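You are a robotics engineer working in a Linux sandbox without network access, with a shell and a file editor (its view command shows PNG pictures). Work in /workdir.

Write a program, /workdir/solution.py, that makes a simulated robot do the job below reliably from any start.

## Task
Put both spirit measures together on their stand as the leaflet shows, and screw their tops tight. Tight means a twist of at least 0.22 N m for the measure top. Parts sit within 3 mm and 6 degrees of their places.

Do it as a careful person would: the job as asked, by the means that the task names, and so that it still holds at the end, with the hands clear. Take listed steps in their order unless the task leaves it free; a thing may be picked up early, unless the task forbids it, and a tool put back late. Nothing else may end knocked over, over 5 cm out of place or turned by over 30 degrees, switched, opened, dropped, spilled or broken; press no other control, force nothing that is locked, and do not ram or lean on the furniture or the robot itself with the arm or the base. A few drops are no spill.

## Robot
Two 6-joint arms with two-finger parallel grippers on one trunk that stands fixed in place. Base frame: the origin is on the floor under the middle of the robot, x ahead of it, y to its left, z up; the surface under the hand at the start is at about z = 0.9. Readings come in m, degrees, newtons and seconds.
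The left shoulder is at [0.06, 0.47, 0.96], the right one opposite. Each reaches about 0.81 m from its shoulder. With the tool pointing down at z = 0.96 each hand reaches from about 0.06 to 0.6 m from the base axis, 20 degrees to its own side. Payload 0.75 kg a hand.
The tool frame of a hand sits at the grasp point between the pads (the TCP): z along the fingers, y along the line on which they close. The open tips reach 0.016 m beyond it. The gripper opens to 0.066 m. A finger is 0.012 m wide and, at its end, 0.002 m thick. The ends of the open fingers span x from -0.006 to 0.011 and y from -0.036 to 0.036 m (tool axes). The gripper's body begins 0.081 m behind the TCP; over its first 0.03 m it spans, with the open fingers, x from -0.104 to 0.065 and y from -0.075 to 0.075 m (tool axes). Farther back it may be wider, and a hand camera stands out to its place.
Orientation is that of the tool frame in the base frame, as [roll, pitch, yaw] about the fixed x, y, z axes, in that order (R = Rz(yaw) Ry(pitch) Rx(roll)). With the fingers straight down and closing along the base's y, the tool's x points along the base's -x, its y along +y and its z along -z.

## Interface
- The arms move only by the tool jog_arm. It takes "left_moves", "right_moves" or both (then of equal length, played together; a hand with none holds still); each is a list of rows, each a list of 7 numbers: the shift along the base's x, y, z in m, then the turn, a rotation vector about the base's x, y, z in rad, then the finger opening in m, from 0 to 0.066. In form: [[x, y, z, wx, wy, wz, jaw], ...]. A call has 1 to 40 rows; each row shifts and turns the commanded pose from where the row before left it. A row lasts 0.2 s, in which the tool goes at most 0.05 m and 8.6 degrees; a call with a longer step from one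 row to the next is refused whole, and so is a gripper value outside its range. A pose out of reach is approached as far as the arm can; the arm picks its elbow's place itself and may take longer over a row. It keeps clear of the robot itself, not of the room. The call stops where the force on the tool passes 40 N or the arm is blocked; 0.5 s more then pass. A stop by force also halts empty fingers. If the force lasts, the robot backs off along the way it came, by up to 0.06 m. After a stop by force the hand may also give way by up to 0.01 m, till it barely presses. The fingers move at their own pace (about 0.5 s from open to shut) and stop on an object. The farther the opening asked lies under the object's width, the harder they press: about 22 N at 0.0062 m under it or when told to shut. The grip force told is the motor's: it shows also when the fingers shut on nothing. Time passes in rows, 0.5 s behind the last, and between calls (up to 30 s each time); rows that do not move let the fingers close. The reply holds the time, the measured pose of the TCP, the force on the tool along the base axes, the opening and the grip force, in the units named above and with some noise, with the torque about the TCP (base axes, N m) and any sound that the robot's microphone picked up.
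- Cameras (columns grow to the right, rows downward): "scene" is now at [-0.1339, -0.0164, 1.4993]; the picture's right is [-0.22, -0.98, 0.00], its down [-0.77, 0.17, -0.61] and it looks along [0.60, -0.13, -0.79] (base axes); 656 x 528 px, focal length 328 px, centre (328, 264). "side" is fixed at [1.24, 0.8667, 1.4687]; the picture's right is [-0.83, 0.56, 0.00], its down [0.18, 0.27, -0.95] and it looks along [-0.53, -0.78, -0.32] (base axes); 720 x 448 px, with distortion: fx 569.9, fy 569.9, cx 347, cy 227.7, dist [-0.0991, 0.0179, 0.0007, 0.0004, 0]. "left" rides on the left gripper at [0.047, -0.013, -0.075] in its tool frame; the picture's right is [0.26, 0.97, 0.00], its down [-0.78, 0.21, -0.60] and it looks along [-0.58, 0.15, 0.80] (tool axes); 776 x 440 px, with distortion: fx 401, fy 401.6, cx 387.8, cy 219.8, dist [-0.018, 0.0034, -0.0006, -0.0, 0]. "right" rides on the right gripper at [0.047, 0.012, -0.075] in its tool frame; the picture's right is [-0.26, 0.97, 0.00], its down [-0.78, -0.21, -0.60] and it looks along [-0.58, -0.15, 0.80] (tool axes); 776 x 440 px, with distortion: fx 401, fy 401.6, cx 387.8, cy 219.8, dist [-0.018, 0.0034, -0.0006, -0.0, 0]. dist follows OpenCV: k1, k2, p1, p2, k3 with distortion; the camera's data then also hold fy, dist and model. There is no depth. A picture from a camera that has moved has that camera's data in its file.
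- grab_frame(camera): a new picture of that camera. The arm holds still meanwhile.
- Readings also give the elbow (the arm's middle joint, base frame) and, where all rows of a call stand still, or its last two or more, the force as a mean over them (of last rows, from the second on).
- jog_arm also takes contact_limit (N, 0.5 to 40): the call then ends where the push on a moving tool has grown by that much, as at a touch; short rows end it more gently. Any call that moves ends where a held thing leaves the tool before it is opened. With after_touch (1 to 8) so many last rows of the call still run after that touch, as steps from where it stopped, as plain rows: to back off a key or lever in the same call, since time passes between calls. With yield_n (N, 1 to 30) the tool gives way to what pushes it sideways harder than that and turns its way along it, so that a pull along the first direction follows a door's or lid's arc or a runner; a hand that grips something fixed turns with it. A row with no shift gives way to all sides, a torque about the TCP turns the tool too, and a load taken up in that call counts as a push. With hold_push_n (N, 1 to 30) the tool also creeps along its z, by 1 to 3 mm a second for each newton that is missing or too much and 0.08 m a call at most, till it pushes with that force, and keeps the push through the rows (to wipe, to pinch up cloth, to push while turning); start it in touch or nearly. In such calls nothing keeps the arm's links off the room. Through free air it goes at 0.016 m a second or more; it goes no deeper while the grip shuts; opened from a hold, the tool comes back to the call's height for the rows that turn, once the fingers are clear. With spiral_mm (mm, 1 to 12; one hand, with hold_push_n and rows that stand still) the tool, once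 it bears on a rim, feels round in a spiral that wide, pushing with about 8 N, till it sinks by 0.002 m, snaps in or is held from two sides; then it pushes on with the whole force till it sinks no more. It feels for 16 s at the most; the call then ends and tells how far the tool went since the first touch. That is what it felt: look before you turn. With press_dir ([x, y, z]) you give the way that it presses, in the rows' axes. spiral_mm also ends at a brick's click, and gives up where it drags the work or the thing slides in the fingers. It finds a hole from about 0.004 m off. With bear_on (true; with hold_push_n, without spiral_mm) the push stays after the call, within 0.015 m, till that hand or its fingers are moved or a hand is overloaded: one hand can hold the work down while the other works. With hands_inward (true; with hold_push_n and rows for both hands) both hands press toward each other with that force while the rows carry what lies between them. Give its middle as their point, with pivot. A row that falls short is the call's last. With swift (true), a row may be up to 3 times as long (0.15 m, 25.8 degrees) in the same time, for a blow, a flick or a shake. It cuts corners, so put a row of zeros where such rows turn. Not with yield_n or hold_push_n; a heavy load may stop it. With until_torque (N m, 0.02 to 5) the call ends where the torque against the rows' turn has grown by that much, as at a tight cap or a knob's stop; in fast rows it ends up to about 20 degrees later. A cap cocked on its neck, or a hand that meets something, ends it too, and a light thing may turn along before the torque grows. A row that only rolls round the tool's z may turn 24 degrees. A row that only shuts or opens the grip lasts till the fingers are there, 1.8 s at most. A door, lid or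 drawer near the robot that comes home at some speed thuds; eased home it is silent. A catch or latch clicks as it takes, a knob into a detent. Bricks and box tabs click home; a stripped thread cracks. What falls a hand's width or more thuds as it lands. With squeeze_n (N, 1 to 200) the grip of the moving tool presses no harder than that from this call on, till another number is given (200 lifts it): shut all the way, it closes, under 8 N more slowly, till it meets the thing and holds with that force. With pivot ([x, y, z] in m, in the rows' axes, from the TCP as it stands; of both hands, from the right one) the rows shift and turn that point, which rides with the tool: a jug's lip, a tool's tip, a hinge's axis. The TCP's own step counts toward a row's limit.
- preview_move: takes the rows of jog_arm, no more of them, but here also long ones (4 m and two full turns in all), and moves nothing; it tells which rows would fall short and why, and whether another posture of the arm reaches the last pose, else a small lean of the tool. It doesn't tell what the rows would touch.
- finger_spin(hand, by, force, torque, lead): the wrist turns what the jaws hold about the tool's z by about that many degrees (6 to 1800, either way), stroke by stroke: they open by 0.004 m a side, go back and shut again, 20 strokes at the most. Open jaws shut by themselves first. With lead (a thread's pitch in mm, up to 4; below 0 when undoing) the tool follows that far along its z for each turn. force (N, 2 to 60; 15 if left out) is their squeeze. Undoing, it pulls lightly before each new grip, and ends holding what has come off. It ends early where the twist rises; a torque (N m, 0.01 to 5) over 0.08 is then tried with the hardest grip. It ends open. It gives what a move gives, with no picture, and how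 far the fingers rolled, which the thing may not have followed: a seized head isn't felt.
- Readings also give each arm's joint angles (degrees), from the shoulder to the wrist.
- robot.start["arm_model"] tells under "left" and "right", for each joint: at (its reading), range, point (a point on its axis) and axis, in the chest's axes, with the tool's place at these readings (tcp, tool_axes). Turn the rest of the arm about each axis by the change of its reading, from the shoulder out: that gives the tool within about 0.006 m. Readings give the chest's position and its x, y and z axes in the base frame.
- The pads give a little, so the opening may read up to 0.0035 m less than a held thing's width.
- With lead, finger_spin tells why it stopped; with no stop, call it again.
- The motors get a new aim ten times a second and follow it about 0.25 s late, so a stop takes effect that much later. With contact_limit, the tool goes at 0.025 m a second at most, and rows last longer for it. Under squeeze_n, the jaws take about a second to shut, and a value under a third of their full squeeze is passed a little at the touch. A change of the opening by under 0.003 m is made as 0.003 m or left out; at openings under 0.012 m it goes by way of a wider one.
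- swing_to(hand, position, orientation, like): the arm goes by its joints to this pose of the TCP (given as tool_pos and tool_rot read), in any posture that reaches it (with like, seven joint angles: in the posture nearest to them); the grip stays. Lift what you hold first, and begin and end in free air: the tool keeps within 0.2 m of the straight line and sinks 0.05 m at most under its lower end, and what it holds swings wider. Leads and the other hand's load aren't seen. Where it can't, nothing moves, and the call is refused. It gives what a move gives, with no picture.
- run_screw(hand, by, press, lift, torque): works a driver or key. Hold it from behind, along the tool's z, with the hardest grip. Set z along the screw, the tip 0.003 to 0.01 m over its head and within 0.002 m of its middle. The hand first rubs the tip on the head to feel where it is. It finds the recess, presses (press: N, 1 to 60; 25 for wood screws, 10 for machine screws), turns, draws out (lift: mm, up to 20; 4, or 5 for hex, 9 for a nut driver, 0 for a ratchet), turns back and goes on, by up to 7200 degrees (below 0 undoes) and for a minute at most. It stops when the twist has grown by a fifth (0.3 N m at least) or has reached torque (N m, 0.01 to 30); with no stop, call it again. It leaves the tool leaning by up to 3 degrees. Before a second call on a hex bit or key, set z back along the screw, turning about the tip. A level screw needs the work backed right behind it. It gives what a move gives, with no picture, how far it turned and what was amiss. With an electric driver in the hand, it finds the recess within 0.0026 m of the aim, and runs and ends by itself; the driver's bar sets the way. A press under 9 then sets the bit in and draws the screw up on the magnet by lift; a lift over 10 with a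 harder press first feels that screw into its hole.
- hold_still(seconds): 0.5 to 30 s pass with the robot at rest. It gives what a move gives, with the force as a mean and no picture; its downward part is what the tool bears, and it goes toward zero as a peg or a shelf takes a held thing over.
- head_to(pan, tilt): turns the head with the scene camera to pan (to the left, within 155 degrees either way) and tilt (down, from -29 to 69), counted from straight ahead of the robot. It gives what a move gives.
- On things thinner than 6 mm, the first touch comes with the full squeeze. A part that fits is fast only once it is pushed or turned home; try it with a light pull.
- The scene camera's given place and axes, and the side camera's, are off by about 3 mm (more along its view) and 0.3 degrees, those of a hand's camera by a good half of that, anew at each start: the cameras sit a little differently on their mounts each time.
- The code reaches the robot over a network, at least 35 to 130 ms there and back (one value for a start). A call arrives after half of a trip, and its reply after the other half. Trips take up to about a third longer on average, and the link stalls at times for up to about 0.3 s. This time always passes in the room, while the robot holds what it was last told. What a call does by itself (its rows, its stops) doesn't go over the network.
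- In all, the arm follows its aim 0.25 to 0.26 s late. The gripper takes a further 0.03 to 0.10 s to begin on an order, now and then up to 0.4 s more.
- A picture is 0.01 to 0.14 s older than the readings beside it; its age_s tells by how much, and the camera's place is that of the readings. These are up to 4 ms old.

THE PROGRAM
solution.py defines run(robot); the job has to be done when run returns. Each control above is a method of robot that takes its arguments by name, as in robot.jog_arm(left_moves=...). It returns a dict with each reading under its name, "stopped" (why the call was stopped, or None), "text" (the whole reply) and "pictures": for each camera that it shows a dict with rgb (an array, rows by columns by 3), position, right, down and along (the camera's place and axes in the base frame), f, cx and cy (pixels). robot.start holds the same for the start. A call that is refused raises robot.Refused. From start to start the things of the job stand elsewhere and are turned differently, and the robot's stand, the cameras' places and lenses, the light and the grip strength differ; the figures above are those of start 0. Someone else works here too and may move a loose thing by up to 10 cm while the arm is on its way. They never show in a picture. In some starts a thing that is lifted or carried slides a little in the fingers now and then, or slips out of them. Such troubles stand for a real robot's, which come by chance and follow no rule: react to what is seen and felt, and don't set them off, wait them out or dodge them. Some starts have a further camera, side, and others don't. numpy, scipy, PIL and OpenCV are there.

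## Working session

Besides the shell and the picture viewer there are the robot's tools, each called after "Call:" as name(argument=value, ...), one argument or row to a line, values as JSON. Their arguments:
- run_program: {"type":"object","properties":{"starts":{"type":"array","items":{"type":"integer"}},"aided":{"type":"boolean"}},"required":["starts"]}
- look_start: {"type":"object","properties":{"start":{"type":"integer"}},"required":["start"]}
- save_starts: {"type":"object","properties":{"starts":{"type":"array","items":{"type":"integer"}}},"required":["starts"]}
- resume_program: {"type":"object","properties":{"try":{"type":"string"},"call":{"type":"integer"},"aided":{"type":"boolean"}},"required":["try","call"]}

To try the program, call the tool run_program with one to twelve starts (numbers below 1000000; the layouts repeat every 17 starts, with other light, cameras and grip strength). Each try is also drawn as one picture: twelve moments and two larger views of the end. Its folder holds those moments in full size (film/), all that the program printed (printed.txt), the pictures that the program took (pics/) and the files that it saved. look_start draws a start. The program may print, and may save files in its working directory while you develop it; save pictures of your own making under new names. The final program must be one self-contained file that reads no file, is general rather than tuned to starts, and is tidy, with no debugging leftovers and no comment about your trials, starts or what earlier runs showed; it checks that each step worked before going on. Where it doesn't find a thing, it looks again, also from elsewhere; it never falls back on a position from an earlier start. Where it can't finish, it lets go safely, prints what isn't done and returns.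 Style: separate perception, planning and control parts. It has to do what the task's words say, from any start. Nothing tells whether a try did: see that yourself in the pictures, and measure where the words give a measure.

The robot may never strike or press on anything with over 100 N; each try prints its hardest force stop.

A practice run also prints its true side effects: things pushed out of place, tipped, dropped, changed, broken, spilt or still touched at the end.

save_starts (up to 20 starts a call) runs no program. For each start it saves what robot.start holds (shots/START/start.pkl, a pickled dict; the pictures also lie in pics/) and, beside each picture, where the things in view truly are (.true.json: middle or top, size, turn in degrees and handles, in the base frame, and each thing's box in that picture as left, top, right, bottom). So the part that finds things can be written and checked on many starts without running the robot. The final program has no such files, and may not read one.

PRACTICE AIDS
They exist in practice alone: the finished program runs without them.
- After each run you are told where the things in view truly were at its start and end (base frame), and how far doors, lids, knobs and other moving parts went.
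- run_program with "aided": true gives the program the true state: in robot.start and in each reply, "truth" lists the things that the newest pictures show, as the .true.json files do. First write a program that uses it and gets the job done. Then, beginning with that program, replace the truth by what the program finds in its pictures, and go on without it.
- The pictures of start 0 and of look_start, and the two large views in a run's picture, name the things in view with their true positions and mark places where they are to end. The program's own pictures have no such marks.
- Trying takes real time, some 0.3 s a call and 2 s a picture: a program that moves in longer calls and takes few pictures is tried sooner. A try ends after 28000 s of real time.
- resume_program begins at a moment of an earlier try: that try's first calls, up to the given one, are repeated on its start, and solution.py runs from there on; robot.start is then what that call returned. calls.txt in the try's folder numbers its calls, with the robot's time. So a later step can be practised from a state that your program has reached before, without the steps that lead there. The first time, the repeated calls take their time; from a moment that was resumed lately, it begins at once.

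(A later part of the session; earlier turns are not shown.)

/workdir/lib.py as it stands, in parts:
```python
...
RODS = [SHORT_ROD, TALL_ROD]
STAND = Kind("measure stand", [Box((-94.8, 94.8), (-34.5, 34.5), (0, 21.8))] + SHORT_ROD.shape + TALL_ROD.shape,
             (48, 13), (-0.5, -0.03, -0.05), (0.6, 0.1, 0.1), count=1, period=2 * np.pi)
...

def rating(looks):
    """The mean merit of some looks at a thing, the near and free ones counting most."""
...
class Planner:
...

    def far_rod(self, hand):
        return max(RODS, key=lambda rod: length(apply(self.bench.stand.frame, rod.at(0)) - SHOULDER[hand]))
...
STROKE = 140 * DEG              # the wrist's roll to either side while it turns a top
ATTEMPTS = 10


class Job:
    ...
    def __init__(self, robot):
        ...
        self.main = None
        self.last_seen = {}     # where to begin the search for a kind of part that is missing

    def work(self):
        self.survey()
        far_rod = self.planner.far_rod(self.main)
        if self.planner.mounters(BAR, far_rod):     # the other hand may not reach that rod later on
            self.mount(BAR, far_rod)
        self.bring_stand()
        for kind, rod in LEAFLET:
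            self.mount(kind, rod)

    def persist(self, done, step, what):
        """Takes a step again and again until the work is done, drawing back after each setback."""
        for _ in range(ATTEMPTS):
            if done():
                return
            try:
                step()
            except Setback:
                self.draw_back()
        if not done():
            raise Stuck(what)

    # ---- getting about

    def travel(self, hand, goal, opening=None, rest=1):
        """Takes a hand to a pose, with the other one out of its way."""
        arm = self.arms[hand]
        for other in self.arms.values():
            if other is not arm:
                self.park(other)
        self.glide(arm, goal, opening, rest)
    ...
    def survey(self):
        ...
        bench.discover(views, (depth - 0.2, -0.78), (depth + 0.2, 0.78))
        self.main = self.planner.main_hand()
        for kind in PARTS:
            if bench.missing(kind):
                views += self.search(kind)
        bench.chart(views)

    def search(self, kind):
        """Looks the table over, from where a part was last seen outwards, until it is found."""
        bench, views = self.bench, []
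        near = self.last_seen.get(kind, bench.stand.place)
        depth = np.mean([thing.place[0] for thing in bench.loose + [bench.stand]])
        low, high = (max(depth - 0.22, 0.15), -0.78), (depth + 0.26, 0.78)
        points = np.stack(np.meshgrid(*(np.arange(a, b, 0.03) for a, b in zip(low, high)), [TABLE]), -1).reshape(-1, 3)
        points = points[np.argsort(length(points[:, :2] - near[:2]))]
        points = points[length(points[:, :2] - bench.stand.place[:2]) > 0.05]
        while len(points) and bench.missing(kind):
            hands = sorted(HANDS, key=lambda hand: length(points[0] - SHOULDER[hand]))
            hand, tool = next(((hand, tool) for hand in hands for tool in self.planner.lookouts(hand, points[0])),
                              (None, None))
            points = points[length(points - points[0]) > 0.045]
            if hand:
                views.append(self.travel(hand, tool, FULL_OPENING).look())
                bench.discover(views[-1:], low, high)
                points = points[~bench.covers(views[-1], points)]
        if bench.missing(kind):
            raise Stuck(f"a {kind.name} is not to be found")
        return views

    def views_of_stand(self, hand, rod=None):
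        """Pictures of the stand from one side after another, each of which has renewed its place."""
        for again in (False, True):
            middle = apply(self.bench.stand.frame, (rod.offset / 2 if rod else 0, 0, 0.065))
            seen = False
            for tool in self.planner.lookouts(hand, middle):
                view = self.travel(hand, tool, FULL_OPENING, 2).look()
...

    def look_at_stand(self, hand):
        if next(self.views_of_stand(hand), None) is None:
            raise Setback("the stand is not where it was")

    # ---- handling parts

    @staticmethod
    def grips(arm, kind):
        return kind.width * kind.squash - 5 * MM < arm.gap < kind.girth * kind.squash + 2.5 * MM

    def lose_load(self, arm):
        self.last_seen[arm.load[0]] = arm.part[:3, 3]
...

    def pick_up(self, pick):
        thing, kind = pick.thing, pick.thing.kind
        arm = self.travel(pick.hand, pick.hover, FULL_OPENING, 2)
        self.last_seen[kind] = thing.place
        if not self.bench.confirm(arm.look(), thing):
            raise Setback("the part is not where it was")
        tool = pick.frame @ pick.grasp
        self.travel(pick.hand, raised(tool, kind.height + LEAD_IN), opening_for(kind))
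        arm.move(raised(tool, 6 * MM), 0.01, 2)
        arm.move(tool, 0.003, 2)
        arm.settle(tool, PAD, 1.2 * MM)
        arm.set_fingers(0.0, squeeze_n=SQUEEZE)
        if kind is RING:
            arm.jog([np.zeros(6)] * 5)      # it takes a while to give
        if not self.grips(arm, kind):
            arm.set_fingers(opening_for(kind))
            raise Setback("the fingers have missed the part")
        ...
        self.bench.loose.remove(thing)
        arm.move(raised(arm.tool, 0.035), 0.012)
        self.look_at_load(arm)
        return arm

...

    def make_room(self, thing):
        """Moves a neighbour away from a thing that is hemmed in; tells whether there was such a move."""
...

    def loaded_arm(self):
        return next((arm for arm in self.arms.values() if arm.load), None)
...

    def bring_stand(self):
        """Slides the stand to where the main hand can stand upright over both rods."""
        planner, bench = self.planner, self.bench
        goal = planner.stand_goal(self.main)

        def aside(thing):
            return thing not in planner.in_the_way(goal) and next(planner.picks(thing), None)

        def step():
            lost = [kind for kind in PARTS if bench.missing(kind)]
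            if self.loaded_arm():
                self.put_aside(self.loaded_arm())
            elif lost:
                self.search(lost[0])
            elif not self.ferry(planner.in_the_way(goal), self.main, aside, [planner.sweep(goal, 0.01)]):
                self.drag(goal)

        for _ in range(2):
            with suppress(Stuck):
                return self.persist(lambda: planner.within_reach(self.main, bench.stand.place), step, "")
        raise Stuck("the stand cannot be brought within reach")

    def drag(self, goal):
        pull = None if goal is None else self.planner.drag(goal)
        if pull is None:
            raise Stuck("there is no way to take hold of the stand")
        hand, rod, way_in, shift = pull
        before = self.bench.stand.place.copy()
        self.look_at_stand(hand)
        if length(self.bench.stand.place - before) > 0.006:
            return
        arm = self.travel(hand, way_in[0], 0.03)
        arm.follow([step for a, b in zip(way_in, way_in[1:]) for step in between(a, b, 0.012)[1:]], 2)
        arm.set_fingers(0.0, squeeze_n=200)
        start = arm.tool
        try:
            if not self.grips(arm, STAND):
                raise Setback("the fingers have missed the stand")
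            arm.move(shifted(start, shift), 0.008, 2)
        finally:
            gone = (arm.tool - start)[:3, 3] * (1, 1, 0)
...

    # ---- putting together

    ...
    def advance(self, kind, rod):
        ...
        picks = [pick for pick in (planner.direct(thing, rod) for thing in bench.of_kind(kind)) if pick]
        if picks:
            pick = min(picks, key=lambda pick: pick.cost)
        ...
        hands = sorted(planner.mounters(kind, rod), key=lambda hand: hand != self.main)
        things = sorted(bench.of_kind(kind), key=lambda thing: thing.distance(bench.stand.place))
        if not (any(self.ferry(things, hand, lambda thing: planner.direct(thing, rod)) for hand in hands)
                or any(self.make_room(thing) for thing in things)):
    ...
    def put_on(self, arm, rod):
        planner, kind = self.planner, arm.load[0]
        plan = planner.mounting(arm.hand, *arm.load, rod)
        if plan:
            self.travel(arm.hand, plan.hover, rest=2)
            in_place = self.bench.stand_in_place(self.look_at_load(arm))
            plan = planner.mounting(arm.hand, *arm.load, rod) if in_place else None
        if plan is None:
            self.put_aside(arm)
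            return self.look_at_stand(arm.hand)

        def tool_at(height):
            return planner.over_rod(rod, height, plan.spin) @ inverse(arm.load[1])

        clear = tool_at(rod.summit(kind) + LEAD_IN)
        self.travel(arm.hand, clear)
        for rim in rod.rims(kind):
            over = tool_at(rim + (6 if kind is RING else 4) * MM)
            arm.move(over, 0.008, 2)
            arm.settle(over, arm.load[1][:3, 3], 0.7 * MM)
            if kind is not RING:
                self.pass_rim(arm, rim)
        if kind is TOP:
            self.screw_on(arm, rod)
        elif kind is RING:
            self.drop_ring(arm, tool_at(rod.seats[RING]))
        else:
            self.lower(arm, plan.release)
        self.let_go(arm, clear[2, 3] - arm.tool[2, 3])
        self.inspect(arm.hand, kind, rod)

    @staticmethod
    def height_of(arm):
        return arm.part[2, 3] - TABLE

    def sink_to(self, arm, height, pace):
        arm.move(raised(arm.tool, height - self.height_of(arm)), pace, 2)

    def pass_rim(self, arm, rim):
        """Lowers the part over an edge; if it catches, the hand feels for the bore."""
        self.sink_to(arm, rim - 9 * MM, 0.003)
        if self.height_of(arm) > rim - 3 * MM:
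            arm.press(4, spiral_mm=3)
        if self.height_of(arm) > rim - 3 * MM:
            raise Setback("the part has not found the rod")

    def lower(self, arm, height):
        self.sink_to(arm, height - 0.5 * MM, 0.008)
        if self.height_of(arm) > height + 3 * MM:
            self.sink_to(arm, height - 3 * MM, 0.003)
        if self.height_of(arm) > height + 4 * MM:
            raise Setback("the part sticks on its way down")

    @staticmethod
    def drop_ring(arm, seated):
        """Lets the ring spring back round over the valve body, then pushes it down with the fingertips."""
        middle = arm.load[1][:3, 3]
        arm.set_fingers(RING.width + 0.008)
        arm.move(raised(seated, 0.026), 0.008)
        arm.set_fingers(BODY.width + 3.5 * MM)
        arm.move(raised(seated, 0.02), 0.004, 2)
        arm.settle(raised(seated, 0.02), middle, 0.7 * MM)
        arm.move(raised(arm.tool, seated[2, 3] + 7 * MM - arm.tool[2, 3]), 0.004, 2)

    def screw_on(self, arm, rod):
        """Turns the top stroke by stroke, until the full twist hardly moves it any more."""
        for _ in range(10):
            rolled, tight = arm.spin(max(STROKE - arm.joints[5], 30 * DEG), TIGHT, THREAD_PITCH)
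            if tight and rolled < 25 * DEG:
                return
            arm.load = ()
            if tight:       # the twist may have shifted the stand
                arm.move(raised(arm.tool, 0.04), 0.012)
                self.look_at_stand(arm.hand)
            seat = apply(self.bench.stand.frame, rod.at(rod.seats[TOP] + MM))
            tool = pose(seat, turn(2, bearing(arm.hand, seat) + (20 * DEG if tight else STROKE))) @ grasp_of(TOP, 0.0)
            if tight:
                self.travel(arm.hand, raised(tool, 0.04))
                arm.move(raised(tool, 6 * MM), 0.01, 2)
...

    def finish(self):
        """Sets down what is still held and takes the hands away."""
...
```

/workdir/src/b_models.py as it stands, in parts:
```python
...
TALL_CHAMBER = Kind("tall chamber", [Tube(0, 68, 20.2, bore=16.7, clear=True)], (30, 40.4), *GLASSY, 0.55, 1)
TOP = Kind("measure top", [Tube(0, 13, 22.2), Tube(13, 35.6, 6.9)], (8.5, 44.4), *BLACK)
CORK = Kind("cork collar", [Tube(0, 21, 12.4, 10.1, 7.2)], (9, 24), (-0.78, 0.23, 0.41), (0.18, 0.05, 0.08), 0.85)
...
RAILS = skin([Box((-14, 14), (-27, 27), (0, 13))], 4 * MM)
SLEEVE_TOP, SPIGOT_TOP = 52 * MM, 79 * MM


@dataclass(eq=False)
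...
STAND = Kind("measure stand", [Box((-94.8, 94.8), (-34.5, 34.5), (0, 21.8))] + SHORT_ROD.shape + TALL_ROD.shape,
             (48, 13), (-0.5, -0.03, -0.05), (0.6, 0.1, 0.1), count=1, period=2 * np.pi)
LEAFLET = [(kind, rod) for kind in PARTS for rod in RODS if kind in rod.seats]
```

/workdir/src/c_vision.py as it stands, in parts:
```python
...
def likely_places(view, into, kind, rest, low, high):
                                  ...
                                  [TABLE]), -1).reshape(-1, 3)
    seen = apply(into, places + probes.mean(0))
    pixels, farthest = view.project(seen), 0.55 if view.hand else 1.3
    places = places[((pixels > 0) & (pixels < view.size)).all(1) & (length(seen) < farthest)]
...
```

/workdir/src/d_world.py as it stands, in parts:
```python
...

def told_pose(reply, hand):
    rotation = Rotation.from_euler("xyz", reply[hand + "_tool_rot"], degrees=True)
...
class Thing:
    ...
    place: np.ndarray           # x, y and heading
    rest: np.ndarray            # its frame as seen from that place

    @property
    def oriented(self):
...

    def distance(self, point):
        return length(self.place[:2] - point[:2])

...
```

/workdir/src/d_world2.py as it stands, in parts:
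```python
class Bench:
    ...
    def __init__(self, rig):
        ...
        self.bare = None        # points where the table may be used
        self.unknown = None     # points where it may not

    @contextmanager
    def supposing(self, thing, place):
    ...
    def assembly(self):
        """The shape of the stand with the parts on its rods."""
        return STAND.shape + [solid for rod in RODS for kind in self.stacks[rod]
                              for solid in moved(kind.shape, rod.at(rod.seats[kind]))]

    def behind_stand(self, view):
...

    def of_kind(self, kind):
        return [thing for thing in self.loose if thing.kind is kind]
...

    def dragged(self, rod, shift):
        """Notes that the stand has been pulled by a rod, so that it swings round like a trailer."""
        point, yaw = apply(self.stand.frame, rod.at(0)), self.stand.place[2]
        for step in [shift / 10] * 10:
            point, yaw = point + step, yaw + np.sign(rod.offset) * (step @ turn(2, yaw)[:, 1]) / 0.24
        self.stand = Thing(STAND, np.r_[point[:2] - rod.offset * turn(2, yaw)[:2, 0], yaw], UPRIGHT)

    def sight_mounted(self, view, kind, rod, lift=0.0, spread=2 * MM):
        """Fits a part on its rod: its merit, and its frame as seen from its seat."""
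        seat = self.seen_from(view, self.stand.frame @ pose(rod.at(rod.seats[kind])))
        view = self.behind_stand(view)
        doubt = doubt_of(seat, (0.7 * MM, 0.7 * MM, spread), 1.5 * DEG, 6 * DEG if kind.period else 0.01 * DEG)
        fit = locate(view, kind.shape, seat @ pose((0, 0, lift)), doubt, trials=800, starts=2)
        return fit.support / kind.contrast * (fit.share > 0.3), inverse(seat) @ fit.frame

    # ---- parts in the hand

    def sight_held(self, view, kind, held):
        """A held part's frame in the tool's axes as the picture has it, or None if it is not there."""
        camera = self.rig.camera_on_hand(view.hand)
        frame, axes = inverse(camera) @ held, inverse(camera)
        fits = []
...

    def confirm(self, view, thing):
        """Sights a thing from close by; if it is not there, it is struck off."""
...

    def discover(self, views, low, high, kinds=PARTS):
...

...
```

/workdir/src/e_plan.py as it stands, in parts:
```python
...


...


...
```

```bash
cd /workdir; cp -r src src_028; cat > /tmp/e1.py <<'E'
import sys; sys.path.insert(0,'/workdir/tools')
from ed import sub
# ---------------- models
sub('src/b_models.py',
 ('(8.5, 44.4), *BLACK)','(9.5, 44.4), *BLACK)'),
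 ('(48, 13), (-0.5','(38, 13), (-0.5'))
# ---------------- world
sub('src/d_world.py',
 ('''def told_pose(''','''def trail(place, rod, shift):
    """The places that the stand goes through when one rod is drawn along: it swings round like a trailer."""
    point, yaw, places = apply(on_table(place), rod.at(0))[:2], place[2], [place]
    count = int(np.ceil(length(shift) / 0.01))
    for _ in range(count):
        point = point + shift / count
        yaw += np.sign(rod.offset) * (shift / count) @ turn(2, yaw)[:2, 1] / 0.147
        places.append(np.r_[point - rod.offset * turn(2, yaw)[:2, 0], yaw])
    return places


def told_pose('''),
 ('''    rest: np.ndarray            # its frame as seen from that place
''','''    rest: np.ndarray            # its frame as seen from that place
    rod: Rod = None             # the rod on which it has got stuck, if any
'''),
 ('''    def distance(self, point):
        return length(self.place''','''    @property
    def lift(self):
        """How far it has to be raised before it may be moved sideways."""
        return self.rod.summit(self.kind) + LEAD_IN - self.rest[2, 3] if self.rod else 0.035

    def distance(self, point):
        return length(self.place'''))
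sub('src/b_models.py',
 ('SLEEVE_TOP, SPIGOT_TOP = 52 * MM, 79 * MM\n','SLEEVE_TOP, SPIGOT_TOP = 52 * MM, 79 * MM\nLEAD_IN = 12 * MM               # by how much a part clears a rod before it is lowered onto it\n'))
sub('src/d_world2.py',
 ('''        self.unknown = None     # points where it may not
''','''        self.unknown = None     # points where it may not
        self.span = 0.605       # how far to either side the room is known to be free
'''),
 ('''        return STAND.shape + [solid for rod in RODS for kind in self.stacks[rod]
                              for solid in moved(kind.shape, rod.at(rod.seats[kind]))]
''','''        return STAND.shape + [solid for rod in RODS for kind in self.stacks[rod] if kind is not rod.chamber
                              for solid in moved(kind.shape, rod.at(rod.seats[kind]))]
'''),
 ('"""The shape of the stand with the parts on its rods."""','"""The shape of the stand with the parts on its rods, but for the clear ones."""'),
 ('''    def of_kind(self''','''    def behind_others(self, view, thing):
        """The view, with the stand and the neighbours of a thing counted among what blocks it."""
        view = self.behind_stand(view)
        for other in self.loose:
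            if other is not thing and other.distance(thing.place) < 0.12:
                view = view.behind(other.kind.envelope, self.seen_from(view, other.frame))
        return view

    def of_kind(self'''))
s=open('/workdir/src/d_world2.py').read()
a=s.index('    def dragged(');b=s.index('    # ---- parts in the hand')
s=s[:a]+'''    def dragged(self, rod, shift):
        self.stand = Thing(STAND, trail(self.stand.place, rod, shift)[-1], UPRIGHT)

    def sight_mounted(self, view, kind, rod):
        """Fits a part on its rod, seated or not: its merit, and its frame as seen from its seat."""
        seat = self.seen_from(view, self.stand.frame @ pose(rod.at(rod.seats[kind])))
        view, spin = self.behind_stand(view), 6 * DEG if kind.period else 0.01 * DEG
        tilt = 10 * DEG if kind is RING else 3 * DEG
        fit = locate(view, kind.shape, seat, doubt_of(seat, (0.7 * MM, 0.7 * MM, 2 * MM), 1.5 * DEG, spin), 800, 2)
        for lift in sorted({min(max(rim - rod.seats[kind], 0), 0.03) for rim in rod.rims(kind)} | {6 * MM}):
            doubt = doubt_of(seat, (1.5 * MM, 1.5 * MM, 4 * MM), tilt, 3 * spin)
            high = locate(view, kind.shape, seat @ pose((0, 0, lift)), doubt, 2000, 2)
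            fit = high if high.support > fit.support + 0.08 and high.share > 0.3 else fit
        return fit.support / kind.contrast * (fit.share > 0.3), inverse(seat) @ fit.frame

    def note_stuck(self, kind, rod, frame):
        """Counts a part that is on its rod, but not on its seat, among the loose ones."""
        frame = self.stand.frame @ pose(rod.at(rod.seats[kind])) @ frame
        self.loose.append(Thing(kind, place_of(frame), pose((0, 0, frame[2, 3] - TABLE)), rod))

'''+s[b:]
a=s.index('    def confirm(');b=s.index('    def discover(')
s=s[:a]+'''    def seen_in_place(self, view, thing):
        """The fit of a thing whose outline shows at its known place, or None."""
        _, fit = self.sight(self.behind_others(view, thing), thing)
        return fit if fit.support > 0.6 * thing.kind.contrast and fit.share > 0.3 else None

    def confirm(self, view, thing):
        """Sights a thing from close by; if it is not there, it is struck off."""
        fit = self.seen_in_place(view, thing)
        if fit is None:
            self.loose.remove(thing)
            return False
        if thing.distance((self.rig.camera(view) @ fit.frame @ inverse(thing.rest))[:3, 3]) > 2 * MM:
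            self.rig.forget(thing)
        if not thing.rod:
            self.rig.record(view, thing, fit)
            self.rig.adjust(3)
        return True

    def review(self, view, point):
        """Looks for parts that have been moved into the surroundings of a point; tells whether there are any."""
        camera, free, changed = self.rig.camera(view), self.behind_stand(view), False
        for thing in [thing for thing in self.loose if thing.distance(point) < 0.2 and not thing.rod]:
            low = np.maximum(point[:2] - 0.1, thing.place[:2] - 0.11)
            high = np.minimum(point[:2] + 0.1, thing.place[:2] + 0.11)
            for merit, found in search_table(free, camera, thing.kind, thing.rest, low, high, keep=3):
                strange = all(other.distance(found.place) > 0.015 for other in self.loose)
                if merit > 0.8 and strange and not self.seen_in_place(view, thing):
                    self.rig.forget(thing)
                    thing.place, changed = found.place, True
        return changed

'''+s[b:]
open('/workdir/src/d_world2.py','w').write(s)
sub('src/d_world2.py',
 ('''        self.rig.adjust(5)
        self._note_holders()
''','''        self.rig.adjust(5)
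        self.span = max([self.span] + [abs(thing.place[1]) + 0.065 for thing in self.loose])
        self._note_holders()
'''),
 ('''        sides = ConvexHull(known).equations
        among = (grid @ sides[:, :2].T + sides[:, 2]).max(1) < 0.03
''','''        middles = [thing.place[:2] for thing in self.loose] + list(apply(self.stand.frame, STAND.skin)[:, :2])
        sides = ConvexHull(middles).equations
        among = (grid @ sides[:, :2].T + sides[:, 2]).max(1) < 0.022
'''))
# ---------------- arm
sub('src/f_arm.py',
 ('[3.0, 15.0, 6.0, 2.5, 5.0, 2.0]','[3.0, 15.0, 6.0, 2.0, 3.0, 2.0]'),
 ('margin, tries=3):','margin, tries=5):'),
 ('''    def accept(self''','''    @property
    def lead(self):
        """By how much the command is ahead of the hand."""
        return difference(told_pose(self.reply, self.hand), self.command)

    def accept(self'''),
 ('''    def set_fingers(''','''    def ease(self, lead):
        """Takes the command back to a lead that it had before, so that the hand stops pushing."""
        self.jog([(lead - self.lead) / 3] * 3)

    def set_fingers('''))
# ---------------- planner
sub('src/e_plan.py',
 ('LEAD_IN = 12 * MM               # by how much a part clears a rod before it is lowered onto it\n',
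  'DRAG_REACH = 0.655              # from the shoulder to a rod by which the stand can be drawn\n'),
 ('(-85, 78)','(-40, 78)'),
 ('''def reachable(hand, tools, reach=REACH):
    joints = inverse_kinematics(SHOULDER[hand], tools)
    stretch = length(tools[..., :3, 3] - WRIST_TO_TCP * tools[..., :3, 2] - SHOULDER[hand])
    return (stretch <= reach) & ((joints > JOINT_LIMITS[:, 0]) & (joints < JOINT_LIMITS[:, 1])).all(-1)
''','''def stretch_of(hand, tools):
    return length(tools[..., :3, 3] - WRIST_TO_TCP * tools[..., :3, 2] - SHOULDER[hand])


def elbow_in(hand, joints):
    """Whether the elbow keeps from swinging out to the side of the robot, where a wall may be."""
    behind = 0.3 * np.sin(11.3 * DEG - joints[..., 1]) + 0.03
    return np.maximum(behind, 0) * np.sin(joints[..., 0]) * -np.sign(SHOULDER[hand][1]) < 0.11


def reachable(hand, tools, reach=REACH):
    joints = inverse_kinematics(SHOULDER[hand], tools)
    within = ((joints > JOINT_LIMITS[:, 0]) & (joints < JOINT_LIMITS[:, 1])).all(-1)
    return (stretch_of(hand, tools) <= reach) & within & elbow_in(hand, joints)
'''),
 ('"""The stance, brought towards the shoulder as far as is needed to reach it."""','"""The stance, moved towards the shoulder or away from it as far as is needed to reach it."""'),
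 ('''    return np.r_[stance[0], min(distance, farthest), stance[2:]]
''','''    stance = np.r_[stance[0], min(distance, farthest), stance[2:]]
    while stance[1] < farthest and not elbow_in(hand, inverse_kinematics(SHOULDER[hand], tool_of(hand, stance))):
        stance[1] += 0.005
    return stance
'''),
 ('''    stretch = length(tool[:3, 3] - WRIST_TO_TCP * tool[:3, 2] - SHOULDER[hand])
    return 0.5 * abs(stance_of(hand, tool)[3]) + max(stretch - 0.55, 0) / 0.04
''','XXSTRAIN'))
s=open('/workdir/src/e_plan.py').read()
s=s[:s.index('def strain(')].rstrip()+'\n\n\n'
a=s.index('def clearance(');b=s.index('@dataclass\nclass Pick')
s=s[:a]+s[b:]
a=s.index('    def __init__(self, bench):');b=s.index('    def stack_skin(')
s=s[:a]+'''    def __init__(self, bench):
        self.bench = bench
        self.unrest = 0         # grows with setbacks, so that other ways are tried
        self.chance = np.random.default_rng(0)

    def strain(self, hand, tool):
        """A cost for poses with the wrist twisted or the arm stretched."""
        return (0.5 * abs(stance_of(hand, tool)[3]) + max(stretch_of(hand, tool) - 0.55, 0) / 0.04
                + 0.3 * self.unrest * self.chance.random())

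    def clearance(self, hand, tools, solids, points, load=()):
        """The least distance of the forearm, a load and solids that ride with the tool from points and the room."""
        least = 0.05
        for tool in tools:
            near = points[length(points - tool[:3, 3]) < 0.33]
            joints = inverse_kinematics(SHOULDER[hand], tool)
            wrist = tool[:3, 3] - WRIST_TO_TCP * tool[:3, 2]
            forearm = (turn(2, joints[0]) @ turn(1, joints[1] + joints[2]))[:, 2]
            beside = near - wrist - np.clip((near - wrist) @ forearm, -FOREARM, 0)[:, None] * forearm
            local = apply(inverse(tool), near)
            gaps = [solid.distance(local) for solid in solids] + [length(beside) - FOREARM_RADIUS]
            if load:
                kind, held = load
                gaps += [solid.distance(apply(inverse(held), local)) for solid in kind.shape]
            body = apply(tool, np.vstack([box.corners for box in GRIPPER_BODY]))
            gaps += [body[:, 2] - TABLE, self.bench.span + 0.012 - np.abs(body[:, 1])]
            least = min(gap.min(initial=least) for gap in gaps)
        return least

    def obstacles(self, *but):
        """Points on all things on the table, leaving out some loose things or rods with their parts."""
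        bench = self.bench
        if bench.stand is None:
            return np.zeros((0, 3))
        own = [STAND.shape[0].skin(8 * MM)] + [self.stack_skin(rod) for rod in RODS if rod not in but]
        points = [apply(bench.stand.frame, np.vstack(own))]
        points += [apply(thing.frame, thing.kind.skin) for thing in bench.loose
                   if thing not in but and not (thing.rod and thing.rod in but)]
        return np.vstack(points + [apply(on_table(place), RAILS) for place in bench.holders])

'''+s[b:]
a=s.index('    def hover(');b=s.index('    def first_looks(')
s=s[:a]+'''    def hover(self, hand, point, radius, yaws, tilt, heights, load=(), angle=22 * DEG):
        """The first pose, over the given yaws and heights, with a free view of what lies within a radius of a point."""
        solids, points = fingers(FULL_OPENING) + GRIPPER_BODY, self.obstacles()
        others = cKDTree(points[length(points[:, :2] - point[:2]) > radius])
        for share, yaw, height in itertools.product((1, 0.5, 0), yaws, heights):
            tool = vantage(point, yaw, share * tilt, height, angle)
            if (reachable(hand, tool) and others.query(np.linspace(point, apply(tool, LENS), 30))[0].min() > 0.012
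                    and self.clearance(hand, [tool], solids, points, load) > 0.012):
                return tool
        return None

    def lookouts(self, hand, point, radius):
        """Poses from which a point and its surroundings are seen, from several sides."""
        for yaw in bearing(hand, point) + np.roll(YAWS[[0, 3, 4, 7, 8]], self.unrest):
            tool = self.hover(hand, np.asarray(point), radius, [yaw], 20 * DEG, [CRUISE], angle=27 * DEG)
            if tool is not None:
                yield tool

'''+s[b:]
a=s.index('    def sweep(')
s=s[:a]+'''    def in_the_way(self, haul):
        swept = cKDTree(haul.sweep())
        return [thing for thing in self.bench.loose if not thing.rod
                and swept.query(apply(thing.frame, thing.kind.skin)[:, :2])[0].min() < 0.02]

    def haul(self, hand):
        """The easiest way of sliding the stand into a hand's reach, or None.

        The near rod is drawn along a straight line. While the hand cannot get at that rod,
        the stand is first pushed lengthwise by its far one.
        """
        bench, options, shoulder = self.bench, [], SHOULDER[hand][:2]
        far = self.far_rod(hand)
        near = next(rod for rod in RODS if rod is not far)
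        back, front = (apply(bench.stand.frame, rod.at(0))[:2] for rod in (far, near))
        pushes = np.arange(30)[:, None] * 0.01 * (front - back) / length(front - back)
        push = pushes[np.argmax(length(front + pushes - shoulder) < DRAG_REACH)]
        way_in, unknown = trail(bench.stand.place, far, push), cKDTree(bench.unknown)
        for course in bearing(hand, front + push) + np.pi + np.arange(-80, 81, 4) * DEG:
            step = 0.01 * np.array([np.cos(course), np.sin(course)])
            places = trail(way_in[-1], near, 40 * step)
            steps = next((k for k, place in enumerate(places) if self.within_reach(hand, place, 0.015)), None)
            if steps:
                first = (far, push * (1 + 0.01 / length(push))) if push.any() else (near, steps * step)
                haul = Haul(way_in + places[1:steps + 1], *first)
                swept = haul.sweep()
                strays = (unknown.query(swept)[0] < 0.008).sum() / 3
                strays += sum((length(swept - place[:2]) < 0.055).sum() for place in bench.holders)
                swing = abs(wrap(haul.places[-1][2] - np.pi / 2, np.pi))
                options.append((strays + len(self.in_the_way(haul)) + 2 * swing + 0.15 * steps, haul))
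        return min(options, key=lambda option: option[0])[1] if options else None

    def pull(self, rod, shift):
        """How to draw a rod along, or some of the way: the hand, its way in to the grip, and the shift."""
        bench, options = self.bench, []
        here, tilt = apply(bench.stand.frame, rod.at(0)), TILTS[-1]
        grasp = shifted(grasp_of(STAND, tilt), (0, 0, 10 * MM) if bench.stacks[rod] else (4 * MM, 0, 0))
        course = np.arctan2(shift[1], shift[0])
        for share, hand, offset in itertools.product((1, 0.5), HANDS, YAWS[:13]):
            move, yaw = np.r_[shift, 0] * share * min(1, 0.12 / length(shift)), bearing(hand, here) + offset
            tool = pose(here, turn(2, yaw)) @ grasp
            back = shifted(tool, -0.05 * turn(2, yaw)[:, 0])
            way_in = [raised(back, 0.05), back] + between(back, tool)
            way_out = between(tool, shifted(tool, move)) + [shifted(step, move) for step in way_in]
            if reachable(hand, np.array(way_in + way_out)).all():
                slippery = abs(np.cos(course - yaw))        # along the fingers, the rod is held by friction alone
                options.append((self.strain(hand, tool) + 1.5 * slippery - 2 * share, hand, way_in, way_out, move))
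        solids = fingers(0.03) + GRIPPER_BODY
        own = apply(bench.stand.frame, self.stack_skin(rod))
        others = self.obstacles(rod)
        loose = others[STAND.envelope[0].distance(apply(inverse(bench.stand.frame), others)) > 5 * MM]
        for _, hand, way_in, way_out, move in sorted(options, key=lambda option: option[0]):
            if (self.clearance(hand, way_in, solids, others) > 0.004
                    and self.clearance(hand, way_in, GRIPPER_BODY, own) > 0.006
                    and self.clearance(hand, way_out, solids, loose) > 0.006):
                return hand, way_in, move
        return None


'''
s=s.replace(' clearance(',' self.clearance(').replace('(clearance(','(self.clearance(').replace('def self.clearance','def clearance').replace(' strain(',' self.strain(').replace('def self.strain','def strain')
open('/workdir/src/e_plan.py','w').write(s)
sub('src/e_plan.py',
 ('''class Planner:''','''@dataclass
class Haul:
    places: list                # that the stand goes through
    rod: Rod                    # by which it is moved first
    shift: np.ndarray           # of that rod

    def sweep(self, margin=0.0):
        """Points that cover the table over which the stand slides."""
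        plan = np.stack(np.meshgrid(np.linspace(-1, 1, 15) * (0.095 + margin),
                                    np.linspace(-1, 1, 7) * (0.035 + margin), [0]), -1).reshape(-1, 3)
        return np.vstack([apply(on_table(place), plan)[:, :2] for place in self.places[::-2]])


class Planner:'''),
 ('''        solids = fingers(opening_for(kind)) + GRIPPER_BODY
        for hand, tilt''','''        points = points[points[:, 2] > frame[2, 3] + MM]
        solids = fingers(opening_for(kind)) + GRIPPER_BODY
        for hand, tilt'''),
 ('raised(tool, kind.height + LEAD_IN), 0.03))','raised(tool, max(kind.height + LEAD_IN, thing.lift)), 0.03))'),
 ('''            room = self.clearance(pick.hand, tools, solids, points)
            if room > 0.006:
                middle = apply(frame, (0, 0, kind.height / 2))
                pick.hover = self.hover(pick.hand, middle, (yaw, bearing(pick.hand, middle)), tilt, (SKIM, 1.05, CRUISE))
''','''            if self.clearance(pick.hand, tools, solids, points) > 0.006:
                middle = apply(frame, (0, 0, kind.height / 2))
                yaws = np.r_[yaw, bearing(pick.hand, middle) + YAWS[[0, 3, 4, 7, 8]]]
                radius = 0.035 if thing.on_rails or thing.rod else kind.radius + 2 * MM
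                pick.hover = self.hover(pick.hand, middle, radius, yaws, tilt, (SKIM, 1.05, CRUISE))
'''),
 ('''self.hover(hand, apply(stand, rod.at(0.022)), (course + yaw, course), tilt,''','''self.hover(hand, apply(stand, rod.at(0.022)), 0.16, (course + yaw, course), tilt,'''),
 ('points = inverse(held), self.obstacles(but)','points = inverse(held), self.obstacles(*but)'),
 ('spot, but=None):','spot, *but):'))
E
python3 /tmp/e1.py; grep -n "thing.rod\|RODS if rod not in" src/e_plan.py | head
```

```text
187:        own = [STAND.shape[0].skin(8 * MM)] + [self.stack_skin(rod) for rod in RODS if rod not in but]
190:                   if thing not in but and not (thing.rod and thing.rod in but)]
262:                radius = 0.035 if thing.on_rails or thing.rod else kind.radius + 2 * MM
376:        return [thing for thing in self.bench.loose if not thing.rod
```

```bash
cd /workdir; cat > /tmp/e2.py <<'E'
import sys; sys.path.insert(0,'/workdir/tools')
from ed import sub
sub('src/e_plan.py',
 ('''        own = apply(bench.stand.frame, self.stack_skin(rod))
        others = self.obstacles(rod)
        loose = others[STAND.envelope[0].distance(apply(inverse(bench.stand.frame), others)) > 5 * MM]
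''','''        own, others, loose = apply(bench.stand.frame, self.stack_skin(rod)), self.obstacles(rod), self.obstacles(*RODS)
'''),
 ('''    def far_rod(self''','''    def search_points(self, near, views):
        """Points of the table to be searched: first those near some places that the views have not covered."""
        bench = self.bench
        depths = [thing.place[0] for thing in bench.loose + [bench.stand]]
        xs = np.arange(max(np.mean(depths) - 0.18, 0.2), np.mean(depths) + 0.26, 0.03)
        ys = np.arange(-bench.span - 0.12, bench.span + 0.12, 0.03)
        points = np.stack(np.meshgrid(xs, ys, [TABLE]), -1).reshape(-1, 3)
        points = points[STAND.shape[0].distance(apply(inverse(bench.stand.frame), points)) > 0.01]
        covered = np.any([bench.covers(view, points) for view in views], 0)
        return points[np.argsort(cKDTree(near).query(points[:, :2])[0] + 0.15 * covered)]

    def far_rod(self'''))
sub('src/c_vision.py',
 ('''    seen = apply(into, places + probes.mean(0))
''','''    seen = apply(into, places + probes.mean(0))
'''))
s=open('/workdir/src/g_job.py').read()
def cut(s,a,b,new):
    i=s.index(a);j=s.index(b,i);return s[:i]+new+s[j:]
s=s.replace('ATTEMPTS = 10\n','SETBACKS = 6                    # that are put up with in one piece of work\nSTEPS = 30                      # that one piece of work may take\n')
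s=cut(s,'        self.last_seen = {}','    # ---- getting about','''        self.last_seen = {}     # where to begin the search for a kind of part that is missing
        self.tight = set()      # the rods whose tops have been screwed tight

    def work(self):
        self.survey()
        far_rod = self.planner.far_rod(self.main)
        if self.planner.mounters(BAR, far_rod):     # the other hand may not reach that rod later on
            with suppress(Stuck):
                self.mount(BAR, far_rod)
        for kind, rod in LEAFLET:
            if kind is BAR or (kind, rod) == (SPRING, RODS[0]):     # springs cover what the stand is drawn by
                self.bring_stand()
            self.mount(kind, rod)

    def persist(self, done, step, what):
        """Takes a step again and again until the work is done, drawing back after each setback."""
        setbacks = 0
        for _ in range(STEPS):
            self.planner.unrest = setbacks
            if done():
                return
            if setbacks > SETBACKS:
                break
            try:
                step()
            except Setback:
                setbacks += 1
                self.draw_back()
        raise Stuck(what)

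''')
s=cut(s,'        self.main = self.planner.main_hand()','    def views_of_stand','''        self.main = self.planner.main_hand()

        def step():
            near = [thing.place[:2] for thing in bench.loose + [bench.stand]]
            views.extend(self.search(next(filter(bench.missing, PARTS)), near, views))

        self.persist(lambda: not any(map(bench.missing, PARTS)), step, "not all parts are to be found")
        bench.chart(views)

    def search(self, kind, near, earlier=()):
        """Looks the table over, from some places outwards, until a missing part is found."""
        bench, views = self.bench, []
        points = self.planner.search_points(near, earlier)
        low, high = points.min(0)[:2] - 0.03, points.max(0)[:2] + 0.03
        while len(points) and bench.missing(kind):
            hands = sorted(HANDS, key=lambda hand: length(points[0] - SHOULDER[hand]))
            looks = ((hand, tool) for hand in hands for tool in self.planner.lookouts(hand, points[0], 0.05))
            hand, tool = next(looks, (None, None))
            points = points[length(points - points[0]) > 0.045]
            if hand:
                views.append(self.travel(hand, tool, FULL_OPENING).look())
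                bench.discover(views[-1:], low, high)
                points = points[~bench.covers(views[-1], points)]
        if bench.missing(kind):
            raise Setback(f"a {kind.name} is not to be found")
        return views

    def search_again(self, kind):
        self.search(kind, [self.last_seen.get(kind, self.bench.stand.place)[:2]])

''')
s=s.replace('self.planner.lookouts(hand, middle):','self.planner.lookouts(hand, middle, 0.16):')
s=cut(s,'    def look_at_stand','    # ---- handling parts','''    def look_at_stand(self, hand):
        view = next(self.views_of_stand(hand), None)
        if view is None:
            raise Setback("the stand is not where it was")
        return view

    def watch_out(self, view, point):
        if self.bench.review(view, point):
            raise Setback("something has been moved near the hand")

''')
s=s.replace('< arm.gap < kind.girth * kind.squash + 2.5 * MM','< arm.gap < kind.girth + 2.5 * MM')
s=cut(s,'    def pick_up','        arm.set_fingers(0.0, squeeze_n=SQUEEZE)','''    def pick_up(self, pick):
        thing, kind = pick.thing, pick.thing.kind
        self.last_seen[kind] = thing.place
        for near in (False, True):
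            above = raised(pick.frame @ pick.grasp, kind.height + LEAD_IN)
            arm = self.travel(pick.hand, *((above, opening_for(kind)) if near else (pick.hover, FULL_OPENING)), 2)
            view = arm.look()
            self.watch_out(view, thing.place)
            if not self.bench.confirm(view, thing):
                raise Setback("the part is not where it was")
        tool = pick.frame @ pick.grasp
        arm.move(raised(tool, 6 * MM), 0.01, 2)
        arm.settle(raised(tool, 6 * MM), PAD, 2 * MM, 2)
        arm.move(tool, 0.003, 2)
        arm.settle(tool, PAD, 1.2 * MM, 2)
''')
s=s.replace('arm.move(raised(arm.tool, 0.035), 0.012)\n        self.look_at_load','arm.move(raised(arm.tool, thing.lift), 0.012)\n        self.look_at_load')
s=s.replace('''        self.look_at_load(arm)
        arm.move(raised(frame, 0.005)''','''        self.watch_out(self.look_at_load(arm), frame[:3, 3])
        arm.move(raised(frame, 0.005)''')
s=cut(s,'    def bring_stand','    # ---- putting together','''    def bring_stand(self):
        """Slides the stand to where the main hand can stand upright over both rods."""
        self.persist(lambda: self.planner.within_reach(self.main, self.bench.stand.place, 0.003), self.shift_stand,
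                     "the stand cannot be brought within reach")

    def shift_stand(self):
        """Does the next thing that brings the stand nearer: clears its way, or draws it along."""
        planner, bench = self.planner, self.bench
        if self.loaded_arm():
            return self.put_aside(self.loaded_arm())
        if any(map(bench.missing, PARTS)):
            return self.search_again(next(filter(bench.missing, PARTS)))
        haul = planner.haul(self.main)
        if haul is None:
            raise Stuck("there is no room for the stand within reach")

        def aside(thing):
            return thing not in planner.in_the_way(haul) and next(planner.picks(thing), None)

        avoid, pull = [haul.sweep(0.012)], planner.pull(haul.rod, haul.shift)
        if self.ferry(planner.in_the_way(haul), self.main, aside, avoid):
            return None
        if pull:
            return self.drag(haul.rod, *pull)
        if not self.make_room(Thing(STAND, apply(bench.stand.frame, haul.rod.at(0)), UPRIGHT), 0.17, avoid):
            raise Stuck("there is no way to take hold of the stand")

    def drag(self, rod, hand, way_in, shift):
        before = self.bench.stand.place.copy()
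        self.watch_out(self.look_at_stand(hand), apply(self.bench.stand.frame, rod.at(0)) + shift / 2)
        if length(self.bench.stand.place - before) > 0.006:
            return
        arm = self.travel(hand, way_in[0], 0.03)
        arm.follow([step for a, b in zip(way_in, way_in[1:]) for step in between(a, b, 0.012)[1:]], 2)
        arm.set_fingers(0.0, squeeze_n=200)
        start, lead, gripped = arm.tool, arm.lead, self.grips(arm, STAND)
        with suppress(Setback):     # if the rod slips out, the picture afterwards tells how far it came
            for _ in range(3 * gripped):
                if length(arm.tool[:2, 3] - shifted(start, shift)[:2, 3]) > 4 * MM:
                    arm.move(shifted(start, shift), 0.008, 2)
            arm.ease(lead)
        gone = (arm.tool - start)[:3, 3] * (1, 1, 0)
        self.bench.dragged(rod, gone[:2])
        arm.set_fingers(0.03)
        arm.follow([shifted(step, gone) for step in way_in[::-1]])
        self.look_at_stand(hand)
        if length(self.bench.stand.place[:2] - before[:2]) < 0.2 * length(shift):
            raise Setback("the stand has not come along")

''')
s=cut(s,'    def make_room','    def loaded_arm','''    def make_room(self, thing, room=0.13, avoid=()):
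        """Moves a neighbour away from a thing that is hemmed in; tells whether there was such a move."""
        near = [other for other in self.bench.loose if other is not thing and other.distance(thing.place) < room]

        def away(other):
            return other.distance(thing.place) > room and next(self.planner.picks(other), None)

        return self.ferry(sorted(near, key=lambda other: other.distance(thing.place)), self.main, away, avoid)

''')
s=cut(s,'        if bench.missing(kind):\n            self.search(kind)\n        picks','        if picks:','''        if bench.missing(kind):
            return self.account_for(kind, rod)
        things = [thing for thing in bench.of_kind(kind) if thing.rod] or bench.of_kind(kind)
        things.sort(key=lambda thing: thing.distance(bench.stand.place))
        picks = [pick for pick in (planner.direct(thing, rod) for thing in things) if pick]
''')
s=s.replace('''        things = sorted(bench.of_kind(kind), key=lambda thing: thing.distance(bench.stand.place))
''','')
s=cut(s,'        plan = planner.mounting(arm.hand, *arm.load, rod)\n        if plan:','    @staticmethod\n    def height_of','''        plan = planner.mounting(arm.hand, *arm.load, rod)
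        if plan:
            self.travel(arm.hand, plan.hover, rest=2)
            in_place = self.bench.stand_in_place(self.look_at_load(arm))
            plan = planner.mounting(arm.hand, *arm.load, rod) if in_place else None
        if plan is None:
            return self.start_over(arm)

        def tool_at(height):
            return planner.over_rod(rod, height, plan.spin) @ inverse(arm.load[1])

        clear = tool_at(rod.summit(kind) + LEAD_IN)
        self.travel(arm.hand, clear)
        for rim in rod.rims(kind):
            over = tool_at(rim + (6 if kind is RING else 4) * MM)
            arm.move(over, 0.008, 2)
            arm.settle(over, arm.load[1][:3, 3], 0.7 * MM)
            if not self.pass_rim(arm, rim):
                arm.move(clear, 0.008)
                return self.start_over(arm)
        self.last_seen[kind] = arm.part[:3, 3]
        if kind is TOP:
            arm.set_fingers(FULL_OPENING)
            arm.load = ()
            return self.screw_on(arm, rod)
        self.lower(arm, plan.release)
        self.let_go(arm, clear[2, 3] - arm.tool[2, 3])

    def start_over(self, arm):
        """Sets the part down, to look at the stand with a free view and to take a new grip."""
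        self.put_aside(arm)
        self.look_at_stand(arm.hand)
        raise Setback("the part could not be put on as it was held")

''')
s=cut(s,'    def pass_rim','    def finish','''    def pass_rim(self, arm, rim):
        """Lowers the part over an edge; if it catches, the hand feels for the bore. Tells whether it is past."""
        self.sink_to(arm, rim - 9 * MM, 0.003)
        if self.height_of(arm) > rim - 3 * MM:
            arm.press(4, spiral_mm=3)
        return self.height_of(arm) < rim - 3 * MM

    def lower(self, arm, height):
        for depth, slack, pace in ((0.5 * MM, MM, 0.008), (3 * MM, 3 * MM, 0.003)):
            if self.height_of(arm) > height + slack:
                self.sink_to(arm, height - depth, pace)

    def screw_on(self, arm, rod, from_afar=False):
        """Turns the top stroke by stroke, until the full twist hardly moves it any more."""
        tight = False
        for _ in range(10):
            seat = apply(self.bench.stand.frame, rod.at(rod.seats[TOP] + MM))
            tool = pose(seat, turn(2, bearing(arm.hand, seat) + (20 * DEG if tight else STROKE))) @ grasp_of(TOP, 0.0)
            if from_afar or tight:
                self.travel(arm.hand, raised(tool, 0.04), FULL_OPENING)
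                arm.move(raised(tool, 6 * MM), 0.01, 2)
            else:
                arm.follow(swivel(arm.hand, arm.tool, tool), 2)
            arm.move(tool, 0.003, 2)
            arm.settle(tool, PAD * (0, 0, 1), MM, 3)
            rolled, tight = arm.spin(max(STROKE - arm.joints[5], 30 * DEG), TIGHT, THREAD_PITCH)
            from_afar = False
            if tight:
                arm.move(raised(arm.tool, 0.04), 0.012)
                if rolled < 25 * DEG:
                    return self.tight.add(rod)
                self.look_at_stand(arm.hand)    # the twist may have shifted it
        raise Setback("the top does not come tight")

    def account_for(self, kind, rod):
        """Finds a part that has left the hand: on its seat, stuck above it, or somewhere on the table."""
        bench, point = self.bench, apply(self.bench.stand.frame, rod.at(0))
        frames = []
        if length(self.last_seen.get(kind, point)[:2] - point[:2]) < 0.03:
            hand = next((hand for hand, arm in self.arms.items() if not arm.parked), self.main)
            for view in self.views_of_stand(hand, rod):
                merit, frame = bench.sight_mounted(view, kind, rod)
                frames += [frame] * (merit > 0.6)
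                if merit > 0.6 and seated(kind, frame) and (kind is not TOP or rod in self.tight):
                    return bench.stacks[rod].append(kind)
                if len(frames) == 2:
                    break
        if not frames:
            self.search_again(kind)
        elif kind is TOP:
            self.screw_on(self.arms[self.main], rod, from_afar=True)
        else:
            bench.note_stuck(kind, rod, frames[-1])
            raise Setback("the part is not on its seat")

''')
open('/workdir/src/g_job.py','w').write(s)
sub('src/d_world2.py',
 ('''def rating(looks):''','''def seated(kind, frame):
    """Whether a part's frame, as seen from its seat, is low, level and straight enough."""
    askew = abs(wrap(heading(frame), kind.period)) if kind.period else 0
    return frame[2, 3] < 2.5 * MM and frame[2, 2] > np.cos(6 * DEG) and askew < 4 * DEG


def rating(looks):'''))
E
python3 /tmp/e2.py && sh tools/build.sh && python3 -c "import lib" && cat > tools/simplan.py <<'E'
"""Runs the job's decisions offline, with an arm that always succeeds."""
import sys; sys.path[:0]=['/workdir','/workdir/tools']
from lib import *
from truth import things
import os,pickle,time,plot
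K={k.name:k for k in PARTS}
class Fake(Job):
    def __init__(s,b):
        s.bench=b;s.planner=Planner(b);s.log=[];s.arms={};s.rig=s;s.sightings=[]
    def survey(s): s.main=s.planner.main_hand()
    def look_at_stand(s,h): pass
    def pick_up(s,p): s.bench.loose.remove(p.thing);return p
    def set_down(s,p,spots):
        t=p.thing;f=s.planner.setting_down(p.hand,t.kind,inverse(p.grasp),spots[0]);cv2.arrowedLine(im,plot.px(t.place),plot.px(spots[0]),(255,0,0),1,tipLength=.1);s.bench.loose.append(Thing(t.kind,place_of(f),UPRIGHT));s.log.append('f'+p.hand[0])
    def put_on(s,p,rod):
        k=p.thing.kind;m=s.planner.mounting(p.hand,k,inverse(p.grasp),rod);s.bench.stacks[rod].append(k);s.log.append(f'{p.hand[0].upper()}{np.arccos(-p.grasp[2,2])/DEG:.0f}'+(f'^{(m.release-rod.seats[k])/MM:.0f}' if m.release>rod.seats[k] else ''))
    def drag(s,rod,hand,way,shift):
        h=s.planner.haul(s.main);T=way[-1];rel=abs(wrap(np.arctan2(shift[1],shift[0])-np.arctan2(-T[0,1],T[1,1])))
        s.log.append(f'D{hand[0]}{length(shift)/MM:.0f}@{rel/DEG:.0f}'+'!'*len(s.planner.in_the_way(h)));s.bench.dragged(rod,shift[:2]);plot.draw(im,'measure stand',s.bench.stand.place[:2],s.bench.stand.place[2])
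    def draw_back(s): s.log.append('BACK')
for s in map(int,sys.argv[1:]):
    b=Bench(None);t0=time.time()
    if s<12:
        e,st,L=pickle.load(open(f'view/lay{s}.pkl','rb'));b.stand=Thing(STAND,st,UPRIGHT);b.loose=[Thing(K[n],p,rests_of(K[n])[0]) for n,p in L]
    else:
        T=things(s);pl=lambda t:np.r_[t['centre'][:2],t['yaw']*DEG]
        b.stand=[Thing(STAND,pl(t),UPRIGHT) for t in T if 'stand' in t['name']][0];b.loose=[Thing(K[t['name']],pl(t),rests_of(K[t['name']])[0]) for t in T if t['name'] in K]
    class All:
        hand=None;told=pose((0,0,0))
        def tints_at(s,p): return 0*p
        def shows(s,p): return np.ones(len(p),bool)
    b.rig=type('R',(),{'camera':lambda s,v:pose()})();b.chart([All()]);b.span=max([b.span]+[abs(t.place[1])+.065 for t in b.loose])
    if s<12:
        u=cKDTree(pickle.load(open(f'view/chart{s}.pkl','rb'))[1]);m=u.query(b.bare)[0]<.003;b.bare,b.unknown=b.bare[~m],np.vstack([b.unknown,b.bare[m]])
    b._note_holders();im=plot.canvas()
    for p in b.bare: im[plot.px(p)[::-1]]=(0,200,0)
    for t in b.loose+[b.stand]: plot.draw(im,t.kind.name,t.place[:2],t.place[2])
    if 'SEED' in os.environ:
        rng=np.random.default_rng(int(os.environ['SEED'])+s);b.stand.place[2]+=np.pi*rng.integers(2)
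    j=Fake(b);have={k:len(b.of_kind(k)) for k in PARTS};b.missing=lambda k:0;mount=j.mount
    def tolerant(k,r):
        if k in b.stacks[r]: return
        if not b.of_kind(k): b.stacks[r].append(k);j.log.append('-');return
        try: mount(k,r)
        except Stuck:
            if k is BAR and not any(b.stacks.values()): j.log.append('nobar');raise
            j.log.append('FAIL:'+k.name);b.stacks[r].append(k)
    j.mount=tolerant
    try: j.work()
    except Stuck as e: j.log.append('STUCK '+str(e))
    print(s,' '.join(j.log),f'{time.time()-t0:.0f}s',flush=True);cv2.putText(im,str(s),(4,16),0,.6,(0,0,0),1);cv2.imwrite(f'view/plan{s}.png',im)
E
time sh tools/allplan.sh
```

```text
0 L30 fr fr Dr120@89 R30 R10 R30 R10 R10 R10 R10 R10 fl R10 fl R10 R10 R0 fr R0 R20 R10 15s
1 L20^3 fr fr fr Dl120@60 Dr120@99 R30 fl R10 fl R30 R10 R20 R10 R10 fl R10 fl R20 fl R10 R10 R0 R0 R20 R10 21s
2 L30 fr Dr110@92 fl R30 R10 fl R30 R10 R10 R10 R10 fl R10 fl R10 R35 R10 R0 R0 R10 R20 15s
3 L35 fr fr fr fr fr Dl90@62 Dr120@160 Dr120@96 Dr40@87 fl R35 R35 fl R30 R10 R20 R10 R10 R10 fl R10 fl R10 R20 R0 fr R0 R10 R20 25s
4 L30 fr fr Dr120@104 Dr80@95 R20^3 fl R10 fl R30 R10 R10 R10 R10 R35 fl R10 fl R10 R10 R0 fr R0 R10 R10 20s
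5 L30 fr Dr120@93 Dr40@89 fr R30 R10 fl R30 R10 R10 R10 R10 fl R10 fl R10 fl R10 R10 R0 - R10 R30 19s
6 L20^3 fr Dr120@167 Dr100@110 fl R30 fl R10 fl R30 R10 - R10 R10 R10 fl R10 fl R10 R10 R0 R0 R10 R10 19s
7 L30 fr Dr120@105 Dr30@91 - L35 fl R30 R10 R0 R10 R10 fl R10 fl R10 fl R10 R30 R0 R0 R10 R10 16s
8 L30 fr fr Dr120@95 Dr80@98 R20^3 R30 fl R30 R10 R10 R10 R10 R10 fl R10 fl R10 R30 R0 R0 R30 R10 19s
9 L20^3 fr fr fr Dr120@92 Dr60@87 R35 fl R10 fl R30 R10 R10 R10 R10 R20 fl R10 fl R20 R10 R0 R0 R20 R30 21s
10 L20^3 fr Dr120@89 Dr50@98 R30 L35 fl R30 R10 R10 R10 R10 R10 R30 L35 R10 R0 R0 R20 R20 12s
11 L30 fr fr Dr120@98 Dr120@79 R30 R10 fl R30 R20 R10 R10 R10 R10 fl R10 fl R10 R10 R0 fr R0 R20 R20 17s
12 L20^3 fr fr Dl120@69 Dr120@88 fr R30 fl R10 fl R30 R10 R10 R10 R10 R30 fl R10 fl R10 R10 R0 - R10 R10 26s
13 L20^3 fr fr Dl120@88 Dr120@100 R30 L35 fl R30 R10 R20 R10 R10 L35 fl R10 R10 R10 R0 - R20 R10 22s
14 L20^3 fr Dr120@101 Dr50@94 R30 L35 fl R30 R10 R0 R10 fr R10 L35 fl R10 fl R20 R10 R0 - R10 R20 14s
15 L30 fr fr fr fr fr fr Dl30@83 Dl120@83 Dr120@88 Dr70@87 R20^3 fl R10 fl R30 R10 R10 R10 R10 R10 fl R10 fl R10 R10 fr R0 - R10 R20 25s
16 L20^3 fr fr Dr120@99 Dr30@94 R30 R10 R30 R10 R10 R10 R10 fl R10 fl R10 fl R10 R10 R0 - R20 R30 12s
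real	2m49.603s
user	4m15.268s
sys	0m0.364s
```

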